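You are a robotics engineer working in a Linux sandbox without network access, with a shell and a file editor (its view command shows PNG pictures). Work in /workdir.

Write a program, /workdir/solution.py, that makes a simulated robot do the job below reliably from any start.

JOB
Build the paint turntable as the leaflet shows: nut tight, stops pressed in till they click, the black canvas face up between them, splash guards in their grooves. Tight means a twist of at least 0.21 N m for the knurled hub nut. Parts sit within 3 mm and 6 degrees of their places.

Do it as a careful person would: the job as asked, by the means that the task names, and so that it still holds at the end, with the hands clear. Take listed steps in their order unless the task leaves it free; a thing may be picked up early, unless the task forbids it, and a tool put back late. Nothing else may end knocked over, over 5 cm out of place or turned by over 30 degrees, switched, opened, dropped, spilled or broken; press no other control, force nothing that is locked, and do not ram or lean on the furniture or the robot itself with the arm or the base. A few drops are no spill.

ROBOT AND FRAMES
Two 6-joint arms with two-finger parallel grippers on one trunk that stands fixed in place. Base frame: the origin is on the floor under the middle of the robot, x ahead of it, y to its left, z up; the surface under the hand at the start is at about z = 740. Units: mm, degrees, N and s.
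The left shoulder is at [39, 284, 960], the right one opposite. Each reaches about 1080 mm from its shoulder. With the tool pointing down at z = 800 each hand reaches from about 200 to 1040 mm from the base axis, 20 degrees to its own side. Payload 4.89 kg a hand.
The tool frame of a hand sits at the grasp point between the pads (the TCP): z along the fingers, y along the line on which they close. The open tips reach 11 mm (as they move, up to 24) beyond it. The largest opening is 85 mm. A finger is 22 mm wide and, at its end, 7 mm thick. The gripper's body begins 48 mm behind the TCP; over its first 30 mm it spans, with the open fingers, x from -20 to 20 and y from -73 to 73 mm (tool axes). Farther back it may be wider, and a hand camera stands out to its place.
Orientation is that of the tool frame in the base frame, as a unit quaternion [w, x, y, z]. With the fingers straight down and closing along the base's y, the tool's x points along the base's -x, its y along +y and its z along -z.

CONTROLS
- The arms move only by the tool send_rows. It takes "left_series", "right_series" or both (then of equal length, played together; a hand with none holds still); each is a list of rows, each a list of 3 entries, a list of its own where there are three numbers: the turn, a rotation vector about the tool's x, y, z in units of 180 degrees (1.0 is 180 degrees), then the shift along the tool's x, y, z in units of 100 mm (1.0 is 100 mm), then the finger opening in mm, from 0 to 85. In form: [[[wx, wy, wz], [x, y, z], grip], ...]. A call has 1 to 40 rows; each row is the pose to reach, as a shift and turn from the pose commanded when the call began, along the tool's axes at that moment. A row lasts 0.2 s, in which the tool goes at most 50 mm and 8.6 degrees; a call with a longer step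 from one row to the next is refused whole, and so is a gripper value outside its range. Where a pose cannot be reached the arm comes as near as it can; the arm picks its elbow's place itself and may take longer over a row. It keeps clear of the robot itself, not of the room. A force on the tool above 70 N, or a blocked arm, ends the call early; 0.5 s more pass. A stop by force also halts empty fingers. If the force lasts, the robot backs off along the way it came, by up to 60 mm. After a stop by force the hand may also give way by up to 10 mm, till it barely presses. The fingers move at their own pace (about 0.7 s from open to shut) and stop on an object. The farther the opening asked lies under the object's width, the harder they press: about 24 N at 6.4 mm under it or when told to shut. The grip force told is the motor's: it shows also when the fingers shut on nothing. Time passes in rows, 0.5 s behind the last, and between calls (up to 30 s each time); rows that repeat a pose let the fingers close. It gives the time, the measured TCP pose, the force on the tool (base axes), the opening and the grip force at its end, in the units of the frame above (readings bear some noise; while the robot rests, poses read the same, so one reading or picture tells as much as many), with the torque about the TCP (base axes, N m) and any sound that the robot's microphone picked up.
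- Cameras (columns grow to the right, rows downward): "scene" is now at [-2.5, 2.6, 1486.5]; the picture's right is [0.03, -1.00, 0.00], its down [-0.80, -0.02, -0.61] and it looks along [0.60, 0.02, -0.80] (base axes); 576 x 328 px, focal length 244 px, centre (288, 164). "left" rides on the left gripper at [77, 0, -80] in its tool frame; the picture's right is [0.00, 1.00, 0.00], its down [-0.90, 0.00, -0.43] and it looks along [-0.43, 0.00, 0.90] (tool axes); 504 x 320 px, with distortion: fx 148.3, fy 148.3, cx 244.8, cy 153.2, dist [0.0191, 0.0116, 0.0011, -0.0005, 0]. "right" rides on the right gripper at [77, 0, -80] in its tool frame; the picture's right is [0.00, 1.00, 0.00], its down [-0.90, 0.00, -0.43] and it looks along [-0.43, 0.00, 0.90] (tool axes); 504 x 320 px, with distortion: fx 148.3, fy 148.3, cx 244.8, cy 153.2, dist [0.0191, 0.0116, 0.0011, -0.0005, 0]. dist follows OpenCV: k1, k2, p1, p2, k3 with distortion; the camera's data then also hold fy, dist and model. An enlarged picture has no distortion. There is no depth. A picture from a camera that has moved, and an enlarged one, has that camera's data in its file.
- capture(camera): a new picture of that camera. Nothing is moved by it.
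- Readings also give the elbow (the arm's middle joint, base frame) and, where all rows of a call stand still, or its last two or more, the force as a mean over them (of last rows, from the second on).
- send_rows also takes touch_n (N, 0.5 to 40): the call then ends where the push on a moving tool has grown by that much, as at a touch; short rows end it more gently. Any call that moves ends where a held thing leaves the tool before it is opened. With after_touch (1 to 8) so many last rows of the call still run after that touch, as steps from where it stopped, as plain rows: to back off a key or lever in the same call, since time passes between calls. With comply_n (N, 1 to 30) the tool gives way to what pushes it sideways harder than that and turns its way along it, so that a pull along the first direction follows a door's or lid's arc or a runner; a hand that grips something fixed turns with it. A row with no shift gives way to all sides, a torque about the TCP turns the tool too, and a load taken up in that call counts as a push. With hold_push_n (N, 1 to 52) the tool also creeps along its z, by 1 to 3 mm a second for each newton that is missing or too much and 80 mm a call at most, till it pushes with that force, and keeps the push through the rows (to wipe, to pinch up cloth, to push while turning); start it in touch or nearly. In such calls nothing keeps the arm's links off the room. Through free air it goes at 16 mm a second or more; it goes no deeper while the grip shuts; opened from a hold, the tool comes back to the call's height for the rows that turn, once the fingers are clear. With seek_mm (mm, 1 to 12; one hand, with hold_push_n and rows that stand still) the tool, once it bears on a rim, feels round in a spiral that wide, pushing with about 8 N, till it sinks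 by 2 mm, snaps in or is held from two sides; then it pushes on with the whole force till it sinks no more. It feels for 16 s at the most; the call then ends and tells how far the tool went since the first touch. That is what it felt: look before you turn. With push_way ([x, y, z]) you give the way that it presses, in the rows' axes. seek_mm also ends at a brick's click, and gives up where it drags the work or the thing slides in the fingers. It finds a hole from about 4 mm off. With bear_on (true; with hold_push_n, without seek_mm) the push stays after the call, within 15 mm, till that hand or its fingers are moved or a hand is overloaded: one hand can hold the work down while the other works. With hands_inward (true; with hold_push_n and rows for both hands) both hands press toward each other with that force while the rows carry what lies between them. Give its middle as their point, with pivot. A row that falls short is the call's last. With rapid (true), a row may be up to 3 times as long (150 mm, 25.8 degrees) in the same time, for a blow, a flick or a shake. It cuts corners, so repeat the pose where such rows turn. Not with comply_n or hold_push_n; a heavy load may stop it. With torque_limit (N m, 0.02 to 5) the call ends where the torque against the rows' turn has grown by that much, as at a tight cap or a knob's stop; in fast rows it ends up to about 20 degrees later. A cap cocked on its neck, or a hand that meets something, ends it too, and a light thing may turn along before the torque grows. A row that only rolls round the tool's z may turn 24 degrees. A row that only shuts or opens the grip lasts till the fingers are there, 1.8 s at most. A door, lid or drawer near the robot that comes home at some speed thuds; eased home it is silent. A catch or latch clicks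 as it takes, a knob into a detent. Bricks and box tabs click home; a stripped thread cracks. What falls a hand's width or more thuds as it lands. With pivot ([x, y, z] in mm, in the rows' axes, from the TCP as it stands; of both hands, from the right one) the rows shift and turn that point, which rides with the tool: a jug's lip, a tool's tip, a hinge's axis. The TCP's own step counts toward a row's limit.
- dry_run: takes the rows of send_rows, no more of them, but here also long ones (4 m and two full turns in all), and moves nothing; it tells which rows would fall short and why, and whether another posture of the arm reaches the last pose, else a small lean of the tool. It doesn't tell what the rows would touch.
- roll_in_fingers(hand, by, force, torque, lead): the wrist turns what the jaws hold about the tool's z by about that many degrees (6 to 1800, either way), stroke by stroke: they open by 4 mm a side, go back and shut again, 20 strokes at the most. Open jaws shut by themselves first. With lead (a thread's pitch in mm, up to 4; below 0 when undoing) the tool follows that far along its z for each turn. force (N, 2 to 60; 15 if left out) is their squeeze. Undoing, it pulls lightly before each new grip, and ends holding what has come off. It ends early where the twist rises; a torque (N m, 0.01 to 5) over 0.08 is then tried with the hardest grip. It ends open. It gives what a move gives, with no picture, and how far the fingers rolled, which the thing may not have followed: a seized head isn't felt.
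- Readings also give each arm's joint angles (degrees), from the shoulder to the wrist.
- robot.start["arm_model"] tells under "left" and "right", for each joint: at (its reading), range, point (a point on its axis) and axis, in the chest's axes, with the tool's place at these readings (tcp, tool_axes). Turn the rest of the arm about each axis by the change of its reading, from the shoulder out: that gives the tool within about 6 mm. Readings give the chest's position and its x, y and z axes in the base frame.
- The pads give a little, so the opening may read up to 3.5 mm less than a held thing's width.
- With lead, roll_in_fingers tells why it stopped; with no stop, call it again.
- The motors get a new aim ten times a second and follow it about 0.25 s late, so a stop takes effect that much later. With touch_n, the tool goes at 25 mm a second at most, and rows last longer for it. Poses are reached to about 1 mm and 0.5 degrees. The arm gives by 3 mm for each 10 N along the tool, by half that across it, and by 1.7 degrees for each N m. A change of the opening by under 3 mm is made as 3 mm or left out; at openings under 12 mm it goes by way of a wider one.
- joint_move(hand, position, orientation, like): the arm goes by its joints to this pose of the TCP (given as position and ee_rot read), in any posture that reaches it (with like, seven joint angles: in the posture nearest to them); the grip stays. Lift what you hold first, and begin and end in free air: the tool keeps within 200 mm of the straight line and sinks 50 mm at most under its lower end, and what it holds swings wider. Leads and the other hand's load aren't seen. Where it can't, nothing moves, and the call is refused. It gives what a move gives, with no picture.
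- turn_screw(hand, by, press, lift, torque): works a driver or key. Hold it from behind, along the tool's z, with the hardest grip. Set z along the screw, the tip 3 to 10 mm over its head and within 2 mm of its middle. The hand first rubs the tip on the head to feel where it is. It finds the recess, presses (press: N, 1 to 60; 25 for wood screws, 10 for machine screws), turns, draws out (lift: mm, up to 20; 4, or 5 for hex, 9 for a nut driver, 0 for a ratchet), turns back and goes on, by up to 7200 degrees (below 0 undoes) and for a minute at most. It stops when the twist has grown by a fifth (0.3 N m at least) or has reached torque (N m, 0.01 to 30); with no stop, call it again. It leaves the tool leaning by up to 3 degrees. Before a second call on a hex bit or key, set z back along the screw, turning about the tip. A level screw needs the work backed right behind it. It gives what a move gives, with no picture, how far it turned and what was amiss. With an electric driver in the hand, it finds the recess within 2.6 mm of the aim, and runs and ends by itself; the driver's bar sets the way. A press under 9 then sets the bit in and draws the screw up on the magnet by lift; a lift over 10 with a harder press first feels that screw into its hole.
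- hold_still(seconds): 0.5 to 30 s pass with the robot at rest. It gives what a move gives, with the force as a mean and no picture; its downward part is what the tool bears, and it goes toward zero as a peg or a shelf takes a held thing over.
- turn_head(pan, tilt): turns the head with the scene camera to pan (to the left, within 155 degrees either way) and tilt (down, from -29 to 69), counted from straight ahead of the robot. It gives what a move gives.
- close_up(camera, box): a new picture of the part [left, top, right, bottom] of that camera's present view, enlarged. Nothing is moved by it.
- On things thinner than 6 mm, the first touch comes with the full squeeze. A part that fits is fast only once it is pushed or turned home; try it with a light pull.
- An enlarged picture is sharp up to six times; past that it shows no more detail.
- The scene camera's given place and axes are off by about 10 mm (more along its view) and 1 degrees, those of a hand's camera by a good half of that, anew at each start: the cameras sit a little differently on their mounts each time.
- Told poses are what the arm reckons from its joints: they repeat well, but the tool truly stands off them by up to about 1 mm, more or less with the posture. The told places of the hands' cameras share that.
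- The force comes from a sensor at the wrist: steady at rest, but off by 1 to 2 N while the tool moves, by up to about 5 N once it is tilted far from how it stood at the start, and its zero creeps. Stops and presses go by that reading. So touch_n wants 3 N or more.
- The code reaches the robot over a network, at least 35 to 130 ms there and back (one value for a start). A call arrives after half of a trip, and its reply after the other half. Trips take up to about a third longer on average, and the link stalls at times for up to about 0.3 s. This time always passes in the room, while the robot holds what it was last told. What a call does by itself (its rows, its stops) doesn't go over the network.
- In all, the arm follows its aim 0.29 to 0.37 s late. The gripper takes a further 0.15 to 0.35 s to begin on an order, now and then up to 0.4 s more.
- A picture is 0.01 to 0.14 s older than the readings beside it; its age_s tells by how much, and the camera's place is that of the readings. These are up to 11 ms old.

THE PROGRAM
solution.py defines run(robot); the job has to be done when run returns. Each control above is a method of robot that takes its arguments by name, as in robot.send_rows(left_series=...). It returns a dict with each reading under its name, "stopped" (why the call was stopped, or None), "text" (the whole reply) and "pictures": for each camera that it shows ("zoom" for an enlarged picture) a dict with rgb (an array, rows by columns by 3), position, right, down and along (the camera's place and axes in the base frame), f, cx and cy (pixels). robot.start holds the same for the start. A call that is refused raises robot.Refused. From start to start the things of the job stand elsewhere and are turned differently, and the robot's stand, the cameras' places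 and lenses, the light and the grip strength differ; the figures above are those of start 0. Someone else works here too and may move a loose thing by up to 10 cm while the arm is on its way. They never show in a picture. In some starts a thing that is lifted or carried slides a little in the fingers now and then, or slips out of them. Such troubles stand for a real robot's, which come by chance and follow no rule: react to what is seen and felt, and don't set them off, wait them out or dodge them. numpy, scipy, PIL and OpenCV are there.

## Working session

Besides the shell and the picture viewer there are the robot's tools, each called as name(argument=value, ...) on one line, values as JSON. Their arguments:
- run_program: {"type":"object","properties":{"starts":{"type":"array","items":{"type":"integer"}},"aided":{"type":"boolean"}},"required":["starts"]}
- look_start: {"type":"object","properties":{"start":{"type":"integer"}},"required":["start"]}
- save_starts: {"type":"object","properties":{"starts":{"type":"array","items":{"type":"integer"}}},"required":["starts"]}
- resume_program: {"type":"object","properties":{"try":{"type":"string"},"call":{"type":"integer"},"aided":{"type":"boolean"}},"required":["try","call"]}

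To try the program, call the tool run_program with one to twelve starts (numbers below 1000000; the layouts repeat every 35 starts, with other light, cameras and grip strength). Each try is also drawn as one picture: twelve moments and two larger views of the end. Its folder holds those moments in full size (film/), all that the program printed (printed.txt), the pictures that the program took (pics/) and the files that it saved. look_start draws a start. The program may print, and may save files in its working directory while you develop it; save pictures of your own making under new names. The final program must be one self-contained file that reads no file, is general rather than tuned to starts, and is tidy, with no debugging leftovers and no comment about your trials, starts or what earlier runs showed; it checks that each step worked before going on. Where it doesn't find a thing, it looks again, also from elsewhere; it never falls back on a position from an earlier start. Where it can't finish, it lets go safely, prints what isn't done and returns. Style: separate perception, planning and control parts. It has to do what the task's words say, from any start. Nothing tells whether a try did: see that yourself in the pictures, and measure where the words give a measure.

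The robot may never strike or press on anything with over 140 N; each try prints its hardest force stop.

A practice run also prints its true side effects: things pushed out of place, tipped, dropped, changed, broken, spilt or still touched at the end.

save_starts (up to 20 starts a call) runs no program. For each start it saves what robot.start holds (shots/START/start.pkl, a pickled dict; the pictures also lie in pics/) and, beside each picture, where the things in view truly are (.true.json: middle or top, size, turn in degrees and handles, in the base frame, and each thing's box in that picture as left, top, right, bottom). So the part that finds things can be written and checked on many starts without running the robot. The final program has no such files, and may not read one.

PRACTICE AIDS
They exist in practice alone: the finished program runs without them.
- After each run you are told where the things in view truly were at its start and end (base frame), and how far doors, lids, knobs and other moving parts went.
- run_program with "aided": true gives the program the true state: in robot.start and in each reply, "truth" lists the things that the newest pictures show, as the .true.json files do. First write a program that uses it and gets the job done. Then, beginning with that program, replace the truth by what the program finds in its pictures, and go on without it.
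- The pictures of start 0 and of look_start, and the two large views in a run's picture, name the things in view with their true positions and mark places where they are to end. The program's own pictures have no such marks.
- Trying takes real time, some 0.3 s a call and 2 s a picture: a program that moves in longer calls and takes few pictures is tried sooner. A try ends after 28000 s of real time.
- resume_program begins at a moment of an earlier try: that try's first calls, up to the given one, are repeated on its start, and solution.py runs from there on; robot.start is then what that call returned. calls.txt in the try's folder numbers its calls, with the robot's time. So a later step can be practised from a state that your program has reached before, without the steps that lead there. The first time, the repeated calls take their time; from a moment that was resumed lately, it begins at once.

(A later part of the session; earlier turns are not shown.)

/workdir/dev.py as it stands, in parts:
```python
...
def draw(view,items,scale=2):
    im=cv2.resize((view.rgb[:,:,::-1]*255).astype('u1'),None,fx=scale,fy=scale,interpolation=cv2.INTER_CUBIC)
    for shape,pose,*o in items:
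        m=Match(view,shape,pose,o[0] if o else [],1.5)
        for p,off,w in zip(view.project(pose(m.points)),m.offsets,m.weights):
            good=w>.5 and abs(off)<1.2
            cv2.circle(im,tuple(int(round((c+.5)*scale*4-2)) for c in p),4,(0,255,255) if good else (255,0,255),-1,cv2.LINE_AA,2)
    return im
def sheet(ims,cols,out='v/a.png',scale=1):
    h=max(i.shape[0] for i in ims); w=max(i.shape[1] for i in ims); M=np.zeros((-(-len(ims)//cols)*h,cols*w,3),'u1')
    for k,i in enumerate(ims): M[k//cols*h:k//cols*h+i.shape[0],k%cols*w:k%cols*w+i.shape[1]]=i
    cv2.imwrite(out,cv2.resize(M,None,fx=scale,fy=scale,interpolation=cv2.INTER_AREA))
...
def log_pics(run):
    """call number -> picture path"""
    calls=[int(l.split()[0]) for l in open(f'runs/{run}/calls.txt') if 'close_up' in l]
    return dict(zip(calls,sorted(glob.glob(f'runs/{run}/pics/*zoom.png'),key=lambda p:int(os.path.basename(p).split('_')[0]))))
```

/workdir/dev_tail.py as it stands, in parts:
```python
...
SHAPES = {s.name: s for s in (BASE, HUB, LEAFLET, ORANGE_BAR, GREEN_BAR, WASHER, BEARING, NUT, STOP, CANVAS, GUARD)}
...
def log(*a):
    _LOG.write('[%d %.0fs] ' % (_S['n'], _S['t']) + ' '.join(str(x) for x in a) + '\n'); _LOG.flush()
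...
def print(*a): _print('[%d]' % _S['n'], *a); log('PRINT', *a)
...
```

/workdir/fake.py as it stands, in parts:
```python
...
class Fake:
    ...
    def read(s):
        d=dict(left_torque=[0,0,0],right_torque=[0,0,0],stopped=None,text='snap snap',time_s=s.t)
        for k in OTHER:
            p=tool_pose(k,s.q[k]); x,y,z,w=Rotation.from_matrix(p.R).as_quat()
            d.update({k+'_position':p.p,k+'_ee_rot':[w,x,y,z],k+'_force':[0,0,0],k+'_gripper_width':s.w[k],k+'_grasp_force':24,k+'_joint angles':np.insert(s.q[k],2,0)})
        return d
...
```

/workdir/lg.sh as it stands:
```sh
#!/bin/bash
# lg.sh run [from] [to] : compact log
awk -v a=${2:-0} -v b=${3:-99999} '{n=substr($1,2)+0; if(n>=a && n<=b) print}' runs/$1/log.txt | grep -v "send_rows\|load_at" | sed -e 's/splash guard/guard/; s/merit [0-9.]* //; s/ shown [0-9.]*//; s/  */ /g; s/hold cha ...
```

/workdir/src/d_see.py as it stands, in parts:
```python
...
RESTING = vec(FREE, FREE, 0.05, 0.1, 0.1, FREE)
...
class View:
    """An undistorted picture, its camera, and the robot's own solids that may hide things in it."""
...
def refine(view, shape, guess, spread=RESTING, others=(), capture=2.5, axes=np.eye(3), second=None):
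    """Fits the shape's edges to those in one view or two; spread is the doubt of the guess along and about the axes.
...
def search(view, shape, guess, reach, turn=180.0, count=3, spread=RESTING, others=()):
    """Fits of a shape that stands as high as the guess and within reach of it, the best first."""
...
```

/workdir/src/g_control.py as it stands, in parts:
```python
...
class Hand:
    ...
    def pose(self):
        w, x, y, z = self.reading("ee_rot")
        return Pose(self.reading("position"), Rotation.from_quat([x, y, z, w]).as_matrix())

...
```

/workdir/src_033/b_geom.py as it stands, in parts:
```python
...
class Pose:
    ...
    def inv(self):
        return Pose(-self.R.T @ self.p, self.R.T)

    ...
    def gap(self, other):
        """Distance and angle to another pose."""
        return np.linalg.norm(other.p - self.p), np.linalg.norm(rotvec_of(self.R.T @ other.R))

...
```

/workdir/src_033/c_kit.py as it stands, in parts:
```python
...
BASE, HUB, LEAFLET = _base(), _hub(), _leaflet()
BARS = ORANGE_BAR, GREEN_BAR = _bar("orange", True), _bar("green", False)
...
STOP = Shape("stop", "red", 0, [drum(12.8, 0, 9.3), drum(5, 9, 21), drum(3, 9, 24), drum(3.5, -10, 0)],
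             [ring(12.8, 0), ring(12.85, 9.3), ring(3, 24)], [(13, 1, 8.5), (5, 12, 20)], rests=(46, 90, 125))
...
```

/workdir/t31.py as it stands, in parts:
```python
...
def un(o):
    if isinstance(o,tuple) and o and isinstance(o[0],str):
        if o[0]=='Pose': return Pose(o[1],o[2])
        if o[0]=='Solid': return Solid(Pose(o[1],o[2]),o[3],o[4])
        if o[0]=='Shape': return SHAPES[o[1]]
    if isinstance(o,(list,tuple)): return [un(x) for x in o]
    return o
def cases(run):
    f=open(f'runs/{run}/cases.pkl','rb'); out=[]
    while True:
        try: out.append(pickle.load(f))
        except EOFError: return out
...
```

```bash
cd /workdir; cat runs/034_start49/log.txt | cut -c1-220; cat runs/034_start49/calls.txt | tr '\n' ';'; echo; ./lg.sh 034_start52 100 300 210 | head -70
```

```text
[0 0s] === STEP 0 find the kit cpu 1 pics 0
[13 29s] PRINT calibrating again: the spindle is not where it was seen
[26 60s] cal left [-0.05  1.    9.79] [ 0.35  0.32 -0.26]  | err [0.6 0.4 0.5] yaw 0.1 truetilt 0
[29 73s] PRINT calibrating again: no free viewpoint for the right hand
[29 73s] PRINT calibrating again: no free viewpoint for the right hand
[29 73s] PRINT calibrating again: no free viewpoint for the right hand
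[29 73s] PRINT calibrating again: no free viewpoint for the right hand
[29 73s] PRINT Stopped, as the right camera's views of the base do not agree. Not done: find the kit; lay the first washer on the base; put on the thrust bearing; put on the hub; lay in the orange arm; lay the green arm 
[29 73s] END cpu 14 pics 13
1 2.2 s send_rows;2 6.4 s send_rows;3 8.0 s send_rows;4 11.6 s send_rows;5 13.1 s turn_head;6 13.2 s capture;7 13.5 s close_up;8 20.5 s send_rows;9 20.6 s close_up;10 25.8 s send_rows;11 25.9 s close_up;12 28.7 s send_rows;13 28.8 s close_up;14 34.1 s send_rows;15 34.2 s close_up;16 35.0 s close_up;17 42.1 s send_rows;18 42.2 s close_up;19 47.5 s send_rows;20 47.6 s close_up;21 50.8 s send_rows;22 50.9 s close_up;23 55.4 s send_rows;24 55.5 s close_up;25 59.9 s send_rows;26 60.0 s close_up;27 67.6 s send_rows;28 67.7 s close_up;29 73.1 s send_rows;
[100 206s] load l washer sup 0.96 col 0.44 n 104 (2 fits) hc [-0.21 -0.27 -0.01] [-0.06 0.1 -0. ] | err [ 2.1 -0.9 -1.1] yaw 0.0 tt 0
[111 221s] lower False off [0.73 0.25 9.43]
[114 224s] sight l base sup 1.00 col 1.00 n 33 (1 fits) moved [-1.81 0.2 ] 0.0 | err [-0.2 0. 0.5] yaw -0.1 tt 0
[116 226s] load l washer sup 0.96 col 0.50 n 103 (2 fits) hc [ 0.12 -0.14 -0.01] [-0.06 0. -0. ] | err [ 1.4 -1.4 -1.6] yaw 0.0 tt 0
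[128 242s] lower True off [ 0.77 -0.2 7.04]
[131 245s] sight l washer sup 0.94 col 0.99 n 74 (1 fits) moved [0.66 0.03] -0.0 | err [0.4 0.1 0. ] yaw 0.0 tt 0
[131 245s] === STEP 2 put on the thrust bearing cpu 41 pics 35
[132 250s] plan thrust bearing left cost 1.5 wide 53 
[133 250s] sight l thrust bearing sup 0.82 col 0.53 n 141 (2 fits) moved [ 0.4 -0.65] -0.0 | err [ 0.5 -0.3 0.5] yaw 0.0 tt 0
[135 256s] seize l thrust bearing True width 40.0 force 42.6 tool [435.1 76.2 765.2] [ 0. 0. -1.]
[138 262s] sight l base sup 1.00 col 0.60 n 33 (1 fits) moved [0.16 0.32] 0.0 | err [-0.1 0.4 0.5] yaw -0.1 tt 0
[140 263s] load l thrust bearing sup 0.95 col 0.68 n 136 (2 fits) hc [0.15 0.12 0. ] [-0. 0.91 0. ] | err [ 0.9 0.2 -0. ] yaw 0.0 tt 0
[143 270s] lower True off [ 0.88 0.05 -0.39]
[146 273s] sight l thrust bearing sup 0.90 col 0.93 n 123 (1 fits) moved [ 0.96 -0.2 ] -0.0 | err [0.9 0.2 0.5] yaw 0.0 tt 0
[146 273s] === STEP 3 put on the hub cpu 44 pics 39
[147 281s] plan hub left cost 1.3 wide 69 
[148 281s] sight l hub sup 0.84 col 0.99 n 302 (1 fits) moved [-0.11 -0.45] 0.2 | err [ 0.1 -0.8 0.5] yaw -0.4 tt 0
[150 288s] seize l hub True width 55.9 force 42.3 tool [464.7 -0.6 766.5] [ 0. 0. -1.]
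[153 296s] sight l base sup 1.00 col 1.00 n 33 (1 fits) moved [ 0.01 -0.42] 0.0 | err [-0.1 -0.1 0.5] yaw -0.1 tt 0
[155 297s] load l hub sup 0.82 col 0.92 n 209 (2 fits) hc [-0.29 0.34 -0. ] [ 0.02 -0.14 0.37] | err [ 0.8 -0.1 -0.3] yaw -0.6 tt 0
[159 304s] lower True off [ 0.49 -0.22 0. ]
[162 307s] sight l hub sup 0.87 col 1.00 n 302 (1 fits) moved [ 0.58 -0.22] 0.2 | err [ 0.5 -0.3 0.5] yaw 0.1 tt 0
[162 307s] === STEP 4 lay in the orange arm cpu 47 pics 43
[163 318s] plan orange cross arm left cost 3.4 wide 38 
[164 318s] sight l orange cross arm sup 0.76 col 0.98 n 202 (1 fits) moved [ 1. -0.07] -0.2 | err [0.6 0.3 0. ] yaw 0.3 tt 0
[166 324s] seize l orange cross arm True width 25.2 force 41.9 tool [904.9 -47.6 772.4] [ 0.53 0.01 -0.85]
[169 330s] sight l hub sup 0.87 col 0.99 n 288 (1 fits) moved [-0.49 -0.14] -0.1 | err [ 0. -0.4 0.5] yaw -0.1 tt 0
[171 332s] load l orange cross arm sup 0.94 col 0.93 n 114 (47 fits) hc [2.8 0.54 4.9 ] [ 0.93 3.5 -1.31] | err [ 1.9 0.2 -0.5] yaw -0.2 tt 4
[173 339s] lower True off [-0.13 0.1 -0.9 ]
[176 342s] sight l orange cross arm sup 0.83 col 0.96 n 227 (1 fits) moved [-0.39 0.03] -0.2 | err [ 0.6 -0.4 0. ] yaw -0.2 tt 0
[176 342s] === STEP 5 lay the green arm across it cpu 56 pics 47
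[180 363s] sight r green cross arm sup 0.94 col 1.00 n 114 (1 fits) moved [0.8 1.67] 0.0 | err [0.8 1.8 0. ] yaw 0.4 tt 0
[185 378s] sight r green cross arm sup 0.16 col 0.52 n 249 (2 fits) NONE | err [-80.2 47.8 0. ] yaw 0.4 tt 0
[187 382s] resting green cross arm reach 280 cpu 2 [([1026.0, -144.0, 750.0], 0)] | truth [([1024.0, -145.0, 747.0], 172.0, 0)]
[189 386s] resting green cross arm reach 35 cpu 1 [([1026.0, -144.0, 750.0], 0)] | truth [([1024.0, -145.0, 747.0], 172.0, 0)]
[191 390s] resting green cross arm reach 35 cpu 1 [([1025.0, -144.0, 750.0], 0)] | truth [([1024.0, -145.0, 747.0], 172.0, 0)]
[191 390s] found again green cross arm [1025.09 -143.77 740. ] | err [1.1 1.2 0. ] yaw 0.3 tt 0
[191 390s] dragged True [1072.96 -173.85 740. ] -7.603754134007058 -> [1025.09 -143.77 740. ] -7.6849868836150295
[194 410s] plan green cross arm left cost 3.7 wide 38 
[195 410s] sight l green cross arm sup 0.80 col 1.00 n 258 (1 fits) moved [-0.49 -1.81] 0.0 | err [ 0.6 -0.6 0. ] yaw 0.4 tt 0
[198 416s] seize l green cross arm True width 24.8 force 34.7 tool [ 933. -128.9 772.5] [ 0.47 -0.24 -0.85]
[201 425s] sight l orange cross arm sup 0.89 col 0.88 n 85 (1 fits) moved [-0.4 -0.87] 0.1 | err [ 0.2 -1.3 0. ] yaw -0.2 tt 0
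[203 426s] load l green cross arm sup 0.72 col 0.73 n 122 (47 fits) hc [ 7.8 0.8 11.73] [ 1.85 8.81 -1.84] | err [ 0.8 -2.4 -0.5] yaw 0.2 tt 10
[206 430s] load l green cross arm sup 0.99 col 0.96 n 85 (47 fits) hc [22.23 -2.83 15.72] [ 3.52 15.47 -1.94] | err [ -6.6 4. -25.3] yaw -4.2 tt 4
[211 441s] lower True off [ 0.91 0.62 -2.31]
[214 444s] sight l green cross arm sup 0.27 col 0.60 n 132 (2 fits) NONE | err [ -4.8 -6.3 -12. ] yaw -6.2 tt 90
[216 450s] sight l green cross arm sup 0.34 col 0.63 n 216 (5 fits) NONE | err [ -4.8 -6.3 -12. ] yaw -6.2 tt 90
[218 454s] sight l green cross arm sup 0.35 col 0.66 n 220 (5 fits) NONE | err [ -4.8 -6.3 -12. ] yaw -6.2 tt 90
[220 460s] sight l green cross arm sup 0.36 col 0.63 n 213 (5 fits) NONE | err [ -4.8 -6.3 -12. ] yaw -6.2 tt 90
[222 463s] resting green cross arm reach 280 cpu 3 [] | truth [([658.0, -5.0, 813.0], 96.0, 90)]
[224 470s] resting green cross arm reach 280 cpu 3 [] | truth [([658.0, -5.0, 813.0], 96.0, 90)]
[226 480s] resting green cross arm reach 280 cpu 3 [] | truth [([658.0, -5.0, 813.0], 96.0, 90)]
[228 488s] resting green cross arm reach 280 cpu 1 [] | truth [([658.0, -5.0, 813.0], 96.0, 90)]
[231 496s] resting green cross arm reach 280 cpu 1 [] | truth [([658.0, -5.0, 813.0], 96.0, 90)]
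[233 500s] resting green cross arm reach 280 cpu 1 [] | truth [([658.0, -5.0, 813.0], 96.0, 90)]
[235 506s] resting green cross arm reach 280 cpu 1 [] | truth [([658.0, -5.0, 813.0], 96.0, 90)]
[237 512s] resting green cross arm reach 280 cpu 3 [] | truth [([658.0, -5.0, 813.0], 96.0, 90)]
[239 517s] resting green cross arm reach 280 cpu 1 [] | truth [([658.0, -5.0, 813.0], 96.0, 90)]
[241 522s] resting green cross arm reach 280 cpu 1 [] | truth [([658.0, -5.0, 813.0], 96.0, 90)]
[243 525s] resting green cross arm reach 280 cpu 4 [] | truth [([658.0, -5.0, 813.0], 96.0, 90)]
[245 534s] resting green cross arm reach 280 cpu 1 [] | truth [([658.0, -5.0, 813.0], 96.0, 90)]
[248 542s] resting green cross arm reach 280 cpu 1 [] | truth [([658.0, -5.0, 813.0], 96.0, 90)]
[250 547s] resting green cross arm reach 280 cpu 4 [([680.0, -90.0, 800.0], 28)] | truth [([658.0, -5.0, 813.0], 96.0, 90)]
[252 555s] resting green cross arm reach 35 cpu 1 [] | truth [([658.0, -5.0, 813.0], 96.0, 90)]
[254 562s] resting green cross arm reach 35 cpu 1 [] | truth [([658.0, -5.0, 813.0], 96.0, 90)]
[256 568s] resting green cross arm reach 280 cpu 1 [] | truth [([658.0, -5.0, 813.0], 96.0, 90)]
[259 573s] resting green cross arm reach 280 cpu 3 [] | truth [([658.0, -5.0, 813.0], 96.0, 90)]
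[261 580s] resting green cross arm reach 280 cpu 1 [] | truth [([658.0, -5.0, 813.0], 96.0, 90)]
[263 583s] resting green cross arm reach 280 cpu 1 [] | truth [([658.0, -5.0, 813.0], 96.0, 90)]
[265 587s] resting green cross arm reach 280 cpu 3 [] | truth [([658.0, -5.0, 813.0], 96.0, 90)]
```

```bash
cd /workdir && wc -l fz1.txt; grep -v " ok " fz1.txt | cut -c1-190
```

```text
400 fz1.txt
85 L 14 thrust tilt 90 [534.   1. 777.] rel [-121.  -89.] FAIL Cramped('no hand can get at the thrust bearing') t 0 cpu 2 
115 L 12 green  tilt 0 [703.  79. 757.] rel [ 48. -11.] FAIL Cramped('no hand can get at the green cross arm') t 0 cpu 201 
176 L 5 stop tilt 46 [ 748. -124.  766.] rel [ 43. -14.] FAIL Cramped('no hand can get at the stop') t 8 cpu 35 
205 L 11 stop tilt 46 [634.  28. 766.] rel [-21.  38.] FAIL Cramped('no hand can get at the stop') t 6 cpu 41 
275 L 5 stop tilt 46 [559.  33. 749.] rel [-146.  143.] FAIL Cramped('no hand can get at the stop') t 8 cpu 57 
317 L 3 stop tilt 46 [ 626. -147.  766.] rel [-29. -37.] FAIL Cramped('no hand can get at the stop') t 7 cpu 53 
342 L 15 orange tilt 0 [940.  78. 740.] rel [266. -71.] FAIL Cramped('no hand can get at the orange cross arm') t 0 cpu 8 
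```

```bash
cd /workdir && cat > t49.py <<'E'
exec(open('t31.py').read().rsplit('\nif __name__',1)[0])
def load_case(run,n):
    c=[c for c in cases(run) if c['kind'] in('load','sight') and c['n']==n][-1]
    v=View(pic(log_pics(run)[n]),un(c['mount']),un(c['blockers']),c['brightness']); return c,v
if __name__=='__main__':
  ims=[]; run=sys.argv[1]
  for n in map(int,sys.argv[2:]):
    c,v=load_case(run,n); sh=SHAPES[c['shape']]
    ims+=[draw(v,[(sh,un(c['guess']))],1),draw(v,[(sh,un(c['result']))] if c['result'] else [],1)]
    print(n,un(c['tool']).p,un(c['tool']).R[:,2],un(c['tool']).inv()(un(c['guess']).p),[t for t in c['truth'] if c['shape'] in t['name']])
  sheet(ims,2)
E
python3 t49.py 034_start52 171 203 206; awk '{n=substr($1,2)+0; if(n>=195 && n<=214) print}' runs/034_start52/log.txt | cut -c1-200
```

```text
171 [562.2  -5.9 865.6] [ 0.5  -0.18 -0.85] [-63.52   2.39  74.45] [{'name': 'orange cross arm', 'centre': [653.0, -11.0, 835.0], 'size': [200.0, 24.0, 14.0], 'yaw': 180.0, 'tilt': 4, 'foot_top_z': [821.0, 848.0]}]
203 [657.7  81.1 866.1] [-0.18 -0.51 -0.84] [-64.2    2.39  74.81] [{'name': 'green cross arm', 'centre': [650.0, -10.0, 828.0], 'size': [200.0, 24.0, 14.0], 'yaw': 88.0, 'tilt': 10, 'foot_top_z': [805.0, 850.0]}]
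206 [656.7  86.3 865.6] [-0.14 -0.62 -0.77] [-56.39   3.19  86.54] [{'name': 'green cross arm', 'centre': [653.0, -10.0, 840.0], 'size': [200.0, 24.0, 14.0], 'yaw': 90.0, 'tilt': 4, 'foot_top_z': [832.0, 848.0]}]
[195 410s] sight l green cross arm merit 0.80 sup 0.80 col 1.00 shown 1.00 n 258 (1 fits) moved [-0.49 -1.81] 0.0 | err [ 0.6 -0.6  0. ] yaw 0.4 truetilt 0
[197 414s]    send_rows [('l', [933.1, -128.9, 772.3], [-0.1, 0.3, -0.8], 38.4)]   
[198 416s] seize l green cross arm True width 24.8 force 34.7 tool [ 933.  -128.9  772.5] [ 0.47 -0.24 -0.85]
[201 425s] sight l orange cross arm merit 0.89 sup 0.89 col 0.88 shown 0.32 n 85 (1 fits) moved [-0.4  -0.87] 0.1 | err [ 0.2 -1.3  0. ] yaw -0.2 truetilt 0
[203 426s] load l green cross arm merit 0.72 sup 0.72 col 0.73 shown 0.95 n 122 (47 fits) hold change [ 7.8   0.8  11.73] [ 1.85  8.81 -1.84]  | err [ 0.8 -2.4 -0.5] yaw 0.2 truetilt 10
[206 430s] load l green cross arm merit 0.99 sup 0.99 col 0.96 shown 0.94 n 85 (47 fits) hold change [22.23 -2.83 15.72] [ 3.52 15.47 -1.94]  | err [ -6.6   4.  -25.3] yaw -4.2 truetilt 4
[211 441s]    send_rows [('l', [655.5, 92.4, 823.4], [1.1, 0.3, 2.2], 24.5)]   
[211 441s] lower True off [ 0.91  0.62 -2.31]
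[214 444s] sight l green cross arm merit 0.24 sup 0.27 col 0.60 shown 0.81 n 132 (2 fits) NONE | err [ -4.8  -6.3 -12. ] yaw -6.2 truetilt 90
```

View /workdir/v/a.png

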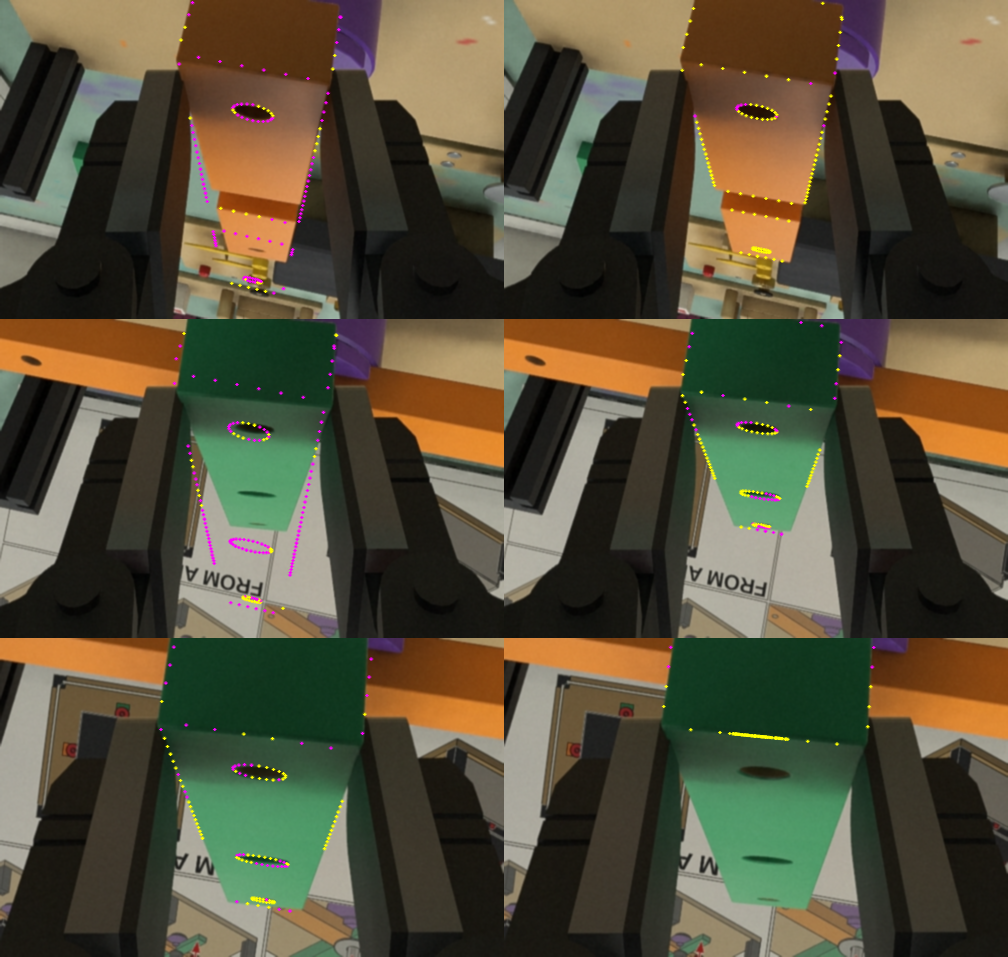

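```bash
cd /workdir && cat > t50.py <<'E'
exec(open('t49.py').read().rsplit('\nif __name__',1)[0])
for d in sorted(glob.glob('runs/02[6-9]_*/cases.pkl')+glob.glob('runs/03*_*/cases.pkl')):
    run=d.split('/')[1]; L=open(f'runs/{run}/log.txt').read().splitlines()
    for c in cases(run):
        if c['kind']=='load' and 'arm' in c['shape']:
            g,r,t=un(c['guess']),un(c['result']),un(c['tool']); q=g.inv()(t((0,0,24)))
            T=[x for x in c['truth'] if c['shape'] in x['name']]
            l=[x for x in L if x.startswith('[%d '%c['n']) and ' load ' in x][0]
            gf=[x for x in L if 'seize' in x and c['shape'] in x][0].split('force ')[1].split()[0]
            print(run,c['n'],c['shape'][:2],c['side'][0],'off %.0f lean %.0f'%(q[0],math.degrees(math.acos(-t.R[2,2]))),'gf',gf,'turn %.1f'%g.gap(r)[1],l.split('merit')[1][5:45],l.split('|')[-1])
E
python3 t50.py | sed 's/  */ /g; s/truetilt/tt/; s/_start/_/'; ./lg.sh 034_start52 40 130 190
```

```text
028_0 106 or r off -50 lean 20 gf 22.4 turn 0.3 sup 0.88 col 1.00 shown 0.92 n 180 (2 f err [0.3 1.1 0.8] yaw 0.2 tt 0
028_0 124 gr r off -65 lean 12 gf 24.3 turn 0.2 sup 0.75 col 0.99 shown 0.71 n 183 (47 err [0.7 0.4 0.5] yaw 0.1 tt 0
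028_1 101 or r off -50 lean 16 gf 22.8 turn 2.6 sup 0.80 col 0.97 shown 0.91 n 240 (47 err [1. 0.6 0.1] yaw -0.4 tt 1
028_1 116 gr r off -65 lean 12 gf 23.9 turn 0.4 sup 0.78 col 0.98 shown 0.66 n 171 (47 err [ 0.2 0.3 -0.1] yaw -0.3 tt 0
028_10 111 or r off -65 lean 0 gf 38.2 turn 0.4 sup 0.77 col 0.97 shown 0.70 n 146 (47 err [0.3 1.9 0.3] yaw -0.2 tt 0
028_10 128 gr r off -65 lean 12 gf 38.4 turn 0.6 sup 0.69 col 0.99 shown 0.72 n 186 (47 err [-0. 2.3 0.1] yaw 0.1 tt 0
028_12 109 or l off -80 lean 20 gf 25.5 turn 0.3 sup 0.88 col 0.95 shown 0.68 n 132 (2 f err [ 1.2 -0.8 0.4] yaw -0.0 tt 0
028_12 127 gr l off -81 lean 20 gf 20.5 turn 0.5 sup 0.87 col 1.00 shown 0.70 n 141 (2 f err [ 1.1 -0.2 0.5] yaw -0.4 tt 0
029_40 148 or l off -50 lean 20 gf 22.9 turn 0.2 sup 0.83 col 0.97 shown 0.89 n 179 (2 f err [ 0.2 -0.6 -0.2] yaw -0.5 tt 0
029_40 166 gr r off -65 lean 10 gf 18.2 turn 4.0 sup 0.87 col 1.00 shown 0.95 n 191 (47 err [ 2.1 1.4 -0.3] yaw 0.0 tt 4
032_2 113 or r off -80 lean 0 gf 33.6 turn 0.1 sup 0.77 col 0.99 shown 0.61 n 127 (47 err [1. 1.3 0.1] yaw 0.3 tt 0
032_2 129 gr r off -80 lean 30 gf 27.5 turn 0.6 sup 0.92 col 0.90 shown 0.91 n 146 (2 f err [ 1. 0.2 -0.4] yaw 0.4 tt 1
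032_3 105 or r off -64 lean 0 gf 35.5 turn 0.7 sup 0.80 col 0.96 shown 0.61 n 129 (47 err [ 0.7 -2. -0.2] yaw 0.0 tt 0
032_3 126 gr r off -80 lean 0 gf 35.4 turn 3.1 sup 0.86 col 1.00 shown 0.62 n 124 (47 err [ 0.5 -1. -1. ] yaw 0.2 tt 2
032_5 107 or l off -50 lean 20 gf 33.7 turn 0.2 sup 0.86 col 0.95 shown 0.92 n 169 (2 f err [ 0.3 -0.4 0.3] yaw 0.3 tt 0
032_5 125 gr r off -65 lean 10 gf 33.2 turn 0.2 sup 0.79 col 1.00 shown 0.72 n 145 (47 err [ 0.6 -0.6 0.6] yaw 0.2 tt 1
032_6 96 or l off -66 lean 0 gf 31.9 turn 0.3 sup 0.80 col 0.98 shown 0.68 n 142 (2 f err [1.2 0.3 0.2] yaw -0.2 tt 0
032_6 113 gr l off -80 lean 10 gf 40.9 turn 0.4 sup 0.83 col 1.00 shown 0.93 n 187 (2 f err [ 0.6 -0.2 -0.2] yaw 0.4 tt 0
033_13 98 or r off -80 lean 0 gf 21.8 turn 0.6 sup 0.75 col 0.98 shown 0.61 n 127 (47 err [-0.4 -1.4 -0.1] yaw -0.1 tt 0
033_13 114 gr r off -79 lean 12 gf 19.3 turn 0.4 sup 0.71 col 0.98 shown 0.66 n 169 (47 err [-0.7 -1.6 0.1] yaw -0.0 tt 0
033_7 91 or r off -65 lean 0 gf 26.6 turn 0.3 sup 0.76 col 0.95 shown 0.56 n 119 (47 err [ 2.2 0.8 -0.6] yaw 0.2 tt 0
033_7 150 gr l off -65 lean 0 gf 26.4 turn 0.7 sup 0.80 col 0.99 shown 0.69 n 138 (47 err [1. 1.4 1. ] yaw -0.2 tt 0
033_7 160 gr l off -65 lean 1 gf 26.4 turn 0.1 sup 0.77 col 0.98 shown 0.68 n 137 (47 err [0.8 2.1 1.8] yaw -0.2 tt 1
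033_8 249 or l off -50 lean 0 gf 26.5 turn 3.4 sup 0.86 col 0.97 shown 0.83 n 176 (47 err [ 0.4 -0.9 -0. ] yaw -0.2 tt 3
033_8 275 gr l off -81 lean 20 gf 25.8 turn 0.2 sup 0.89 col 0.98 shown 0.93 n 184 (2 f err [-0.3 -2.5 -0.6] yaw -0.1 tt 0
033_9 222 or l off -80 lean 30 gf 32.3 turn 0.8 sup 0.95 col 0.51 shown 0.91 n 119 (2 f err [-1.8 0.9 1.1] yaw 0.1 tt 1
033_9 235 gr r off -80 lean 20 gf 31.9 turn 0.3 sup 0.87 col 0.99 shown 0.92 n 182 (47 err [-1.8 -0.9 -0.2] yaw 0.0 tt 0
034_46 95 or l off -79 lean 20 gf 33.4 turn 0.6 sup 0.94 col 0.99 shown 0.89 n 166 (2 f err [1.7 0.4 0.1] yaw 0.1 tt 1
034_46 121 gr r off -65 lean 0 gf 33.2 turn 0.3 sup 0.79 col 1.00 shown 0.60 n 121 (47 err [-0.8 2.1 0.1] yaw -0.4 tt 0
034_51 104 or l off -81 lean 20 gf 27.7 turn 0.5 sup 0.89 col 0.89 shown 0.89 n 166 (2 f err [-0.5 0.4 0. ] yaw -0.3 tt 0
034_51 127 gr l off -65 lean 0 gf 27.7 turn 0.3 sup 0.75 col 0.99 shown 0.62 n 125 (47 err [ 0.2 -0.3 -0.2] yaw 0.1 tt 0
034_52 171 or l off -80 lean 32 gf 41.9 turn 3.9 sup 0.94 col 0.93 shown 0.94 n 114 (47 err [ 1.9 0.2 -0.5] yaw -0.2 tt 4
034_52 203 gr l off -81 lean 33 gf 34.7 turn 9.2 sup 0.72 col 0.73 shown 0.95 n 122 (47 err [ 0.8 -2.4 -0.5] yaw 0.2 tt 10
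034_52 206 gr l off -83 lean 40 gf 34.7 turn 16.0 sup 0.99 col 0.96 shown 0.94 n 85 (47 f err [ -6.6 4. -25.3] yaw -4.2 tt 4
[49 141s] stock [ 692.21 -196.73 740. ] -0.08459175844838107 [('thrus', 435.0, 76.0), ('washe', 841.0, 49.0), ('stop', 446.0, 135.0), ('splas', 360.0, -87.0), ('stop', 392.0, 135.0), ('washe
[49 141s] === STEP 1 lay the first washer on the base cpu 36 pics 21
[51 148s] plan washer left cost 1.5 wide 47 
[52 148s] sight l washer sup 0.95 col 1.00 n 123 (1 fits) moved [ 0.28 -0.39] 0.0 | err [ 0.7 -0.5 0. ] yaw 0.0 tt 0
[54 154s] seize l washer True width 32.8 force 41.8 tool [842. 48.4 777.4] [-0. 0. -1.]
[57 158s] sight l base sup 1.00 col 1.00 n 33 (1 fits) moved [-0.22 -1.29] 0.0 | err [ 0.5 -0.2 0.5] yaw -0.1 tt 0
[59 160s] load l washer sup 0.96 col 0.50 n 104 (47 fits) hc [-2.11 0.39 -0.01] [-0.2 0.07 0. ] | err [ 2.6 -1.1 -1.3] yaw 0.0 tt 1
[64 168s] lower False off [ 0.98 -0.69 25.82]
[67 171s] sight l base sup 1.00 col 1.00 n 33 (1 fits) moved [ 0.11 -0.15] 0.0 | err [ 0.6 -0.4 0.5] yaw -0.1 tt 0
[69 172s] load l washer sup 0.96 col 0.44 n 103 (2 fits) hc [ 0.16 -0.35 -0.01] [-0.16 -0.08 0. ] | err [ 2.3 -1.6 -1.4] yaw 0.0 tt 1
[74 179s] lower False off [ 1.28 -0.89 24.81]
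[77 182s] sight l base sup 1.00 col 1.00 n 33 (1 fits) moved [-0.29 0.05] 0.0 | err [ 0.3 -0.3 0.5] yaw -0.1 tt 0
[79 183s] load l washer sup 0.96 col 0.43 n 104 (2 fits) hc [ 0.13 0.13 -0.01] [-0.09 -0.13 0. ] | err [ 2.4 -1.4 -2.1] yaw 0.0 tt 1
[85 191s] lower False off [ 0.59 0.04 26.32]
[88 194s] sight l base sup 1.00 col 1.00 n 33 (1 fits) moved [ 0.38 -0.11] -0.0 | err [ 0.7 -0.4 0.5] yaw -0.1 tt 0
[90 195s] load l washer sup 0.95 col 0.45 n 105 (2 fits) hc [ 0.36 0.27 -0. ] [-0.11 -0.01 -0. ] | err [ 2.1 -0.7 -1.5] yaw 0.0 tt 0
[95 202s] lower False off [ 0.65 -0.88 25.53]
[98 205s] sight l base sup 1.00 col 1.00 n 33 (1 fits) moved [-0.09 0.25] -0.0 | err [ 0.6 -0.2 0.5] yaw -0.1 tt 0
[100 206s] load l washer sup 0.96 col 0.44 n 104 (2 fits) hc [-0.21 -0.27 -0.01] [-0.06 0.1 -0. ] | err [ 2.1 -0.9 -1.1] yaw 0.0 tt 0
[111 221s] lower False off [0.73 0.25 9.43]
[114 224s] sight l base sup 1.00 col 1.00 n 33 (1 fits) moved [-1.81 0.2 ] 0.0 | err [-0.2 0. 0.5] yaw -0.1 tt 0
[116 226s] load l washer sup 0.96 col 0.50 n 103 (2 fits) hc [ 0.12 -0.14 -0.01] [-0.06 0. -0. ] | err [ 1.4 -1.4 -1.6] yaw 0.0 tt 0
[128 242s] lower True off [ 0.77 -0.2 7.04]
```

```bash
cd /workdir && ./lg.sh 034_start51 375 430 170 | grep -v "at rest" | head -40; for r in 46 51; do echo $r; grep -c "lower False" runs/034_start$r/log.txt; grep "lower False\|NONE\|dip False\|found\|dragged\|PRINT\|pressed\|roll_in" runs/034_start$r/log.txt | cut -c1-200; done
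```

```text
[380 998s] dip True
[381 1003s] lower True off [ 0.22 -0.47 1.79]
[384 1006s] sight r guard sup 1.00 col 0.61 n 126 (1 fits) moved [ 0.29 -0.17] 0.1 | err [-0.7 0.3 0.5] yaw 0.1 tt 0
[387 1022s] plan guard left cost 0.9 wide 22 
[388 1022s] sight l guard sup 0.91 col 0.37 n 120 (3 fits) moved [0.31 0.05] -0.1 | err [0.4 1. 0.5] yaw 0.1 tt 0
[390 1027s] seize l guard True width 4.9 force 25.7 tool [343. -37.3 842. ] [-0.01 -0. -1. ]
[391 1029s] PRINT guard: what the left hand held slipped out
[395 1034s] resting guard reach 280 cpu 4 [([364.0, -4.0, 804.0], 0), ([369.0, -30.0, 804.0], 0), ([358.0, -29.0, 788.0], 0)] | truth [([360.0, -3.0, 793.0], 180.0, 0), (
[397 1041s] resting guard reach 35 cpu 1 [([357.0, -30.0, 794.0], 0), ([362.0, -1.0, 804.0], 0), ([348.0, -27.0, 804.0], 0)] | truth [([360.0, -3.0, 793.0], 180.0, 0), ([
[399 1048s] resting guard reach 35 cpu 1 [([354.0, -7.0, 804.0], 0), ([356.0, -31.0, 794.0], 0), ([361.0, -33.0, 804.0], 0)] | truth [([360.0, -3.0, 793.0], 180.0, 0), ([
[399 1048s] found again guard [356.27 -38.54 746.79] | err [-0.5 0.4 1.1] yaw 0.2 tt 5
[400 1055s] plan guard left cost 1.3 wide 22 
[401 1055s] sight l guard sup 0.95 col 0.57 n 118 (1 fits) moved [0.9 0.5] -0.1 | err [0.4 0.9 1.1] yaw 0.0 tt 5
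[403 1060s] seize l guard True width 4.9 force 25.6 tool [340. -30.8 842.4] [-0. -0.08 -1. ]
[406 1068s] sight l base sup 0.86 col 0.75 n 144 (1 fits) moved [1.19 0.26] 0.1 | err [0.2 0.2 0.5] yaw 0.1 tt 0
[410 1083s] load l guard sup 0.83 col 0.58 n 178 (2 fits) hc [ 0.62 -0.1 0.25] [-0.01 -0.19 -0.03] | err [ 0.3 -0.3 0.1] yaw 0.2 tt 0
[414 1089s] dip True
[415 1094s] lower True off [ 0.26 -0.2 0.54]
[418 1097s] sight l guard sup 0.76 col 0.67 n 122 (1 fits) moved [ 0.05 -0.79] -0.3 | err [-0.2 -0.8 0.5] yaw -0.1 tt 0
[420 1104s] plan guard left cost 0.2 wide 22 
[421 1104s] sight l guard sup 0.97 col 0.40 n 118 (3 fits) moved [ 0.9 -0.18] 0.1 | err [0.8 0.8 0.5] yaw 0.1 tt 0
[423 1109s] seize l guard True width 4.9 force 25.5 tool [343.3 -1.9 842.5] [-0. -0. -1.]
[427 1117s] sight l base sup 0.64 col 0.27 n 103 (2 fits) moved [7.01 0.03] -0.2 | err [7.2 0.2 0.5] yaw -0.1 tt 0
46
0
[109 262s] dragged True [ 942.38 -171.3   740.  ] 19.00088560334675 -> [947.65 -90.41 740.  ] 2.6204718811128913
[176 469s]    roll_in_fingers [('r', [655.5, -10.6, 841.8], [0.3, 0.2, 0.0], 48.0)]   1030.0
[177 536s]    roll_in_fingers [('r', [654.8, -10.1, 839.9], [0.1, -0.4, -0.1], 48.0)]   900.0
[178 573s]    roll_in_fingers [('r', [654.9, -10.0, 839.6], [0.1, -0.3, 0.2], 48.0)] the twist at the wrist rose to the torque asked for  258.0
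[258 727s] pressed 2
[272 762s] pressed 4
51
3
[118 276s] dragged True [971.81  10.25 740.  ] -16.638796813414043 -> [903.64  11.08 740.  ] -16.439422329571624
[176 452s]    roll_in_fingers [('r', [654.3, 39.0, 842.0], [-0.7, -0.4, -0.2], 48.1)]   1020.0
[177 519s]    roll_in_fingers [('r', [655.0, 39.0, 838.4], [-0.6, -0.3, 0.1], 48.1)]   900.0
[178 557s]    roll_in_fingers [('r', [655.0, 39.7, 838.7], [-0.5, -0.7, -0.1], 47.5)] the twist at the wrist rose to the torque asked for  257.0
[263 709s] pressed 2
[277 744s] pressed 4
[367 976s] dip False
[367 976s] lower False off [-1.29  0.9  63.13]
[391 1029s] PRINT splash guard: what the left hand held slipped out
[399 1048s] found again splash guard [356.27 -38.54 746.79]  | err [-0.5  0.4  1.1] yaw 0.2 truetilt 5
[439 1146s] dip False
[439 1146s] lower False off [ 0.99 -0.53 61.36]
[456 1186s] dip False
[456 1186s] lower False off [ 1.16 -0.2  60.99]
```

```bash
cd /workdir && ./lg.sh 034_start51 355 380 150 | grep -v "at rest"; ./lg.sh 034_start51 424 480 150 | grep -v "at rest"; cat > t51.py <<'E'
exec(open('t49.py').read().rsplit('\nif __name__',1)[0])
run=sys.argv[1]; ims=[]
for n in map(int,sys.argv[2:]):
    c,v=load_case(run,n); sh=SHAPES[c['shape']]; o=un(c['others'])
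    ims+=[draw(v,[(sh,un(c['guess']),o)],1),draw(v,[(sh,un(c['result']),o)] if c['result'] else [],1)]
sheet(ims,2)
E
python3 t51.py 034_start51 427 442 459
```

```text
[357 957s] load r guard sup 0.86 col 0.82 n 173 (2 fits) hc [ 0.67 0.2 -1.77] [ 0.06 -0.19 -0. ] | err [-0.4 -0.4 1.8] yaw -0.3 tt 0
[367 976s] dip False
[367 976s] lower False off [-1.29 0.9 63.13]
[370 979s] sight r base sup 0.93 col 1.00 n 166 (1 fits) moved [-0.06 0.15] -0.0 | err [-1. -0. 0.5] yaw -0.0 tt 0
[374 991s] load r guard sup 0.88 col 0.78 n 166 (2 fits) hc [-2.73 0.4 -1.05] [ 0.06 -1.96 0. ] | err [-1. -0. 1.3] yaw -0.3 tt 2
[380 998s] dip True
[427 1117s] sight l base sup 0.64 col 0.27 n 103 (2 fits) moved [7.01 0.03] -0.2 | err [7.2 0.2 0.5] yaw -0.1 tt 0
[431 1129s] load l guard sup 0.80 col 0.82 n 173 (2 fits) hc [ 2.21 -0.19 -1.54] [ 0.08 -0.03 -0. ] | err [-1.3 -0.2 0.8] yaw -0.2 tt 0
[439 1146s] dip False
[439 1146s] lower False off [ 0.99 -0.53 61.36]
[442 1149s] sight l base sup 0.61 col 0.73 n 109 (2 fits) moved [ 0.6 -0.24] 0.1 | err [7.8 0. 0.5] yaw -0.0 tt 0
[446 1161s] load l guard sup 0.79 col 0.63 n 172 (2 fits) hc [-4.41 -0.4 -1.54] [-0.03 -3.86 -0.01] | err [-1.9 -1. 0.8] yaw -0.1 tt 4
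[456 1186s] dip False
[456 1186s] lower False off [ 1.16 -0.2 60.99]
[459 1190s] sight l base sup 0.77 col 0.39 n 132 (2 fits) moved [-8.1 0.31] 0.1 | err [-0.3 0.3 0.5] yaw 0.1 tt 0
[464 1203s] load l guard sup 0.81 col 0.88 n 180 (2 fits) hc [-7.22 0. -2.08] [-0.03 -4.34 -0.01] | err [-0.2 -0.4 1.3] yaw -0.1 tt 4
[469 1215s] load l guard sup 0.92 col 0.64 n 175 (2 fits) hc [-0.1 0. -0.25] [-0.05 0.03 -0.01] | err [-0.3 -0.6 1. ] yaw 0.3 tt 0
[473 1220s] dip True
[474 1225s] lower True off [ 0.69 -0.25 1.5 ]
[477 1228s] sight l guard sup 0.76 col 0.53 n 106 (3 fits) moved [1.5 0.53] -0.2 | err [1.4 0.3 0.5] yaw -0.1 tt 0
[479 1236s] END cpu 127 pics 118
```

View /workdir/v/a.png

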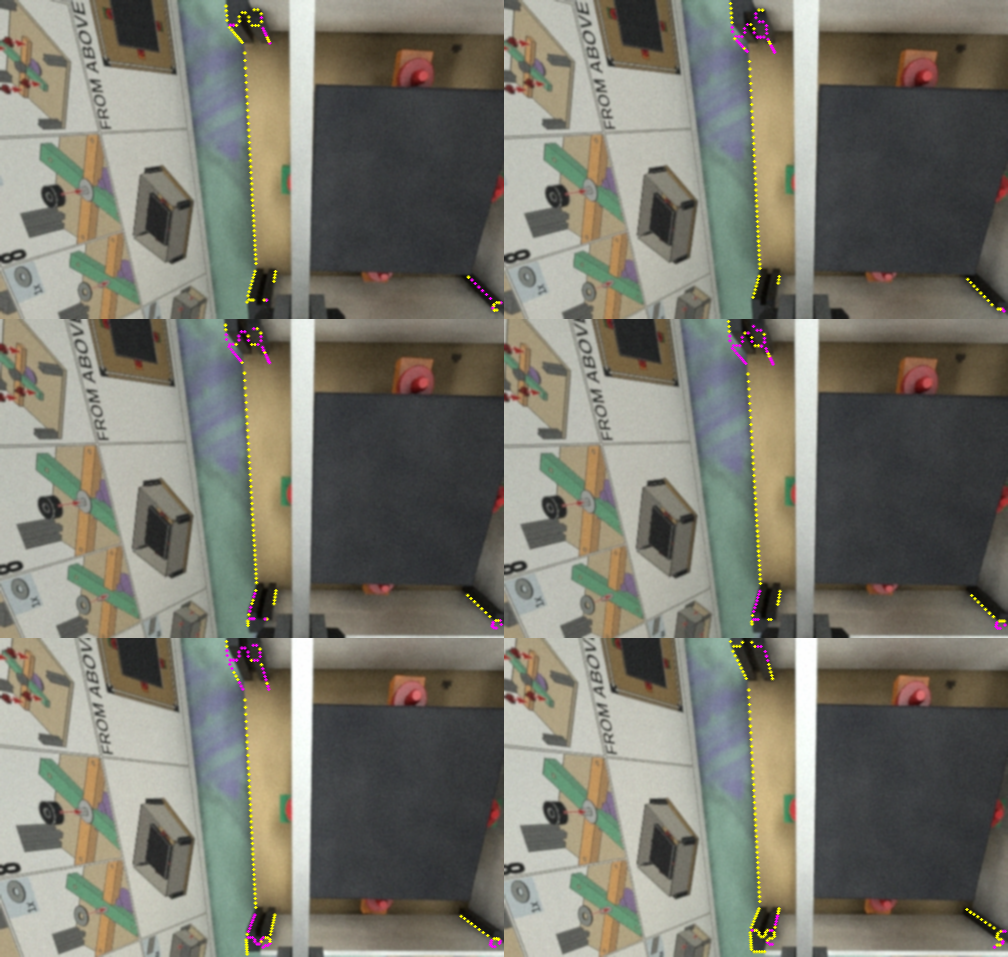

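```bash
cd /workdir && python3 - <<'E'
import glob,re,collections
D=collections.defaultdict(list)
for f in sorted(glob.glob('runs/028_*/log.txt')+glob.glob('runs/03[2-4]*_*/log.txt')):
    L=open(f).read().splitlines(); name=None
    for i,l in enumerate(L):
        m=re.search(r' load \w (.*?) merit',l)
        if m: name=m[1]
        m=re.search(r'lower True off \[(.*)\]',l)
        if m: D[name].append(float(m[1].split()[2]))
for k,v in D.items(): print(k,[round(x,1) for x in sorted(v)])
E
cat > t52.py <<'E'
"""replay sights and loads against the truth"""
exec(open('t49.py').read().rsplit('\nif __name__',1)[0])
TRUE = {'base': 'turntable base', 'hub': 'turntable hub', 'stop': 'canvas stop', 'canvas': 'primed canvas'}
def err(c,shape,pose):
    p=pose((0,0,(shape.height+(-10 if shape is STOP else 0))/2))
    T=[t for t in c['truth'] if TRUE.get(shape.name,shape.name) in t['name'] and 'centre' in t]
    if not T: return None
    t=min(T,key=lambda t:np.linalg.norm(p-t['centre'])); return p-t['centre'],t['tilt']
def all_cases(kind,pats=('028','029','032','033','034')):
    for d in sorted(x for p in pats for x in glob.glob(f'runs/{p}_*/cases.pkl')):
        run=d.split('/')[1]; P=log_pics(run)
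        for c in cases(run):
            if c['kind']==kind and c['n'] in P: yield run,c,(lambda c=c,P=P: View(pic(P[c['n']]),un(c['mount']),un(c['blockers']),c['brightness']))
if __name__=='__main__':
    out=collections.defaultdict(list)
    for run,c,view in all_cases('sight'):
        sh=SHAPES[c['shape']]
        if sh is not BASE and (sh not in BARS or not c['args'] or c['args'][0] is None): continue
        v=view(); g=un(c['guess']); o=un(c['others']); turn=c['args'][2] if len(c['args'])>2 else 8; sp=np.r_[RESTING[:5],turn]
        a,b=[refine(v,sh,g,sp,o,cap) for cap in (2.5,1.0)]; E=[err(c,sh,x) for x in (g,a.pose,b.pose)]
        if E[0] is None: continue
        e=[np.linalg.norm(x[0][:2]) for x in E]; pick=e[1] if a.support>=b.support else e[2]; out[sh.name].append(e+[pick])
        if abs(e[1]-e[2])>0.8: print(run,c['n'],sh.name,'guess %.1f | %.1f sup %.2f n %d | %.1f sup %.2f n %d'%(e[0],e[1],a.support,a.count,e[2],b.support,b.count),flush=True)
    for k,v in out.items(): print(k,len(v),np.mean(v,axis=0),np.percentile(v,95,axis=0))
E
python3 t52.py
```

```text
washer [2.4, 5.0, 5.3, 5.6, 5.7, 6.0, 6.0, 6.0, 6.0, 6.1, 6.2, 6.3, 6.3, 6.4, 6.6, 6.7, 7.0, 7.0, 7.3, 7.3, 7.5, 7.7, 8.0, 8.3, 16.8]
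thrust bearing [-0.5, -0.4, -0.4, -0.3, -0.2, -0.2, -0.1, -0.1, -0.1, -0.1, -0.1, -0.0, -0.0, -0.0, 0.1, 0.1]
hub [-1.9, -1.9, -0.3, -0.2, -0.1, -0.1, 0.0, 0.0, 0.0, 0.0, 0.1, 0.2, 0.3, 0.5]
orange cross arm [-1.4, -0.9, -0.3, -0.3, -0.0, 0.0, 0.0, 0.1, 0.1, 0.1, 0.4, 0.4, 0.7, 2.6]
green cross arm [-2.3, -1.5, -1.0, -0.9, -0.6, -0.5, -0.2, -0.1, 0.0, 0.0, 0.1, 0.1, 0.1, 0.2, 1.6]
hub nut [-0.4, -0.1, -0.1, -0.1, -0.0, 0.0, 0.1, 0.1, 0.2, 0.2, 0.2]
stop [-2.9, -2.2, -2.1, -2.1, -2.1, -2.1, -2.1, -1.9, -1.9, -1.9, -1.9, -1.8, -1.8, -1.8, -1.8, -1.8, -1.7, -1.7, -1.7, -1.7, -1.7, -1.6, -1.5, -1.5, -1.5, -1.5, -1.5, -1.4, -1.3, -1.3, -1.2, -1.2, -1.2, -1.0, -1.0, -0.8, -0.7, -0.6, -0.6, -0.5, -0.3, -0.3, -0.2, -0.1, 0.0, 0.1, 0.2, 0.2, 0.3, 5.8]
canvas [-2.5, -2.5, -2.2, -2.2, -2.1, -2.1, -1.7, -1.6, -1.3]
splash guard [-1.0, -0.7, -0.3, -0.3, -0.1, -0.0, 0.0, 0.1, 0.2, 0.3, 0.4, 0.5, 0.6, 0.7, 0.7, 0.7, 0.7, 0.8, 0.8, 0.8, 0.9, 0.9, 1.0, 1.1, 1.2, 1.3, 1.5, 1.5, 1.6, 1.7, 1.8, 2.0, 2.4]
033_start8 407 orange cross arm guess 3.1 | 1.3 sup 0.64 n 101 | 3.3 sup 0.58 n 102
033_start9 406 green cross arm guess 3.9 | 0.6 sup 0.84 n 69 | 4.9 sup 0.56 n 67
base 144 [1.19 1.14 1.15 1.14] [1.87 1.82 1.82 1.82]
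orange cross arm 54 [1.62 1.61 1.66 1.62] [3.94 3.72 3.74 3.72]
green cross arm 25 [1.31 1.25 1.42 1.25] [2.76 2.42 2.54 2.42]
```

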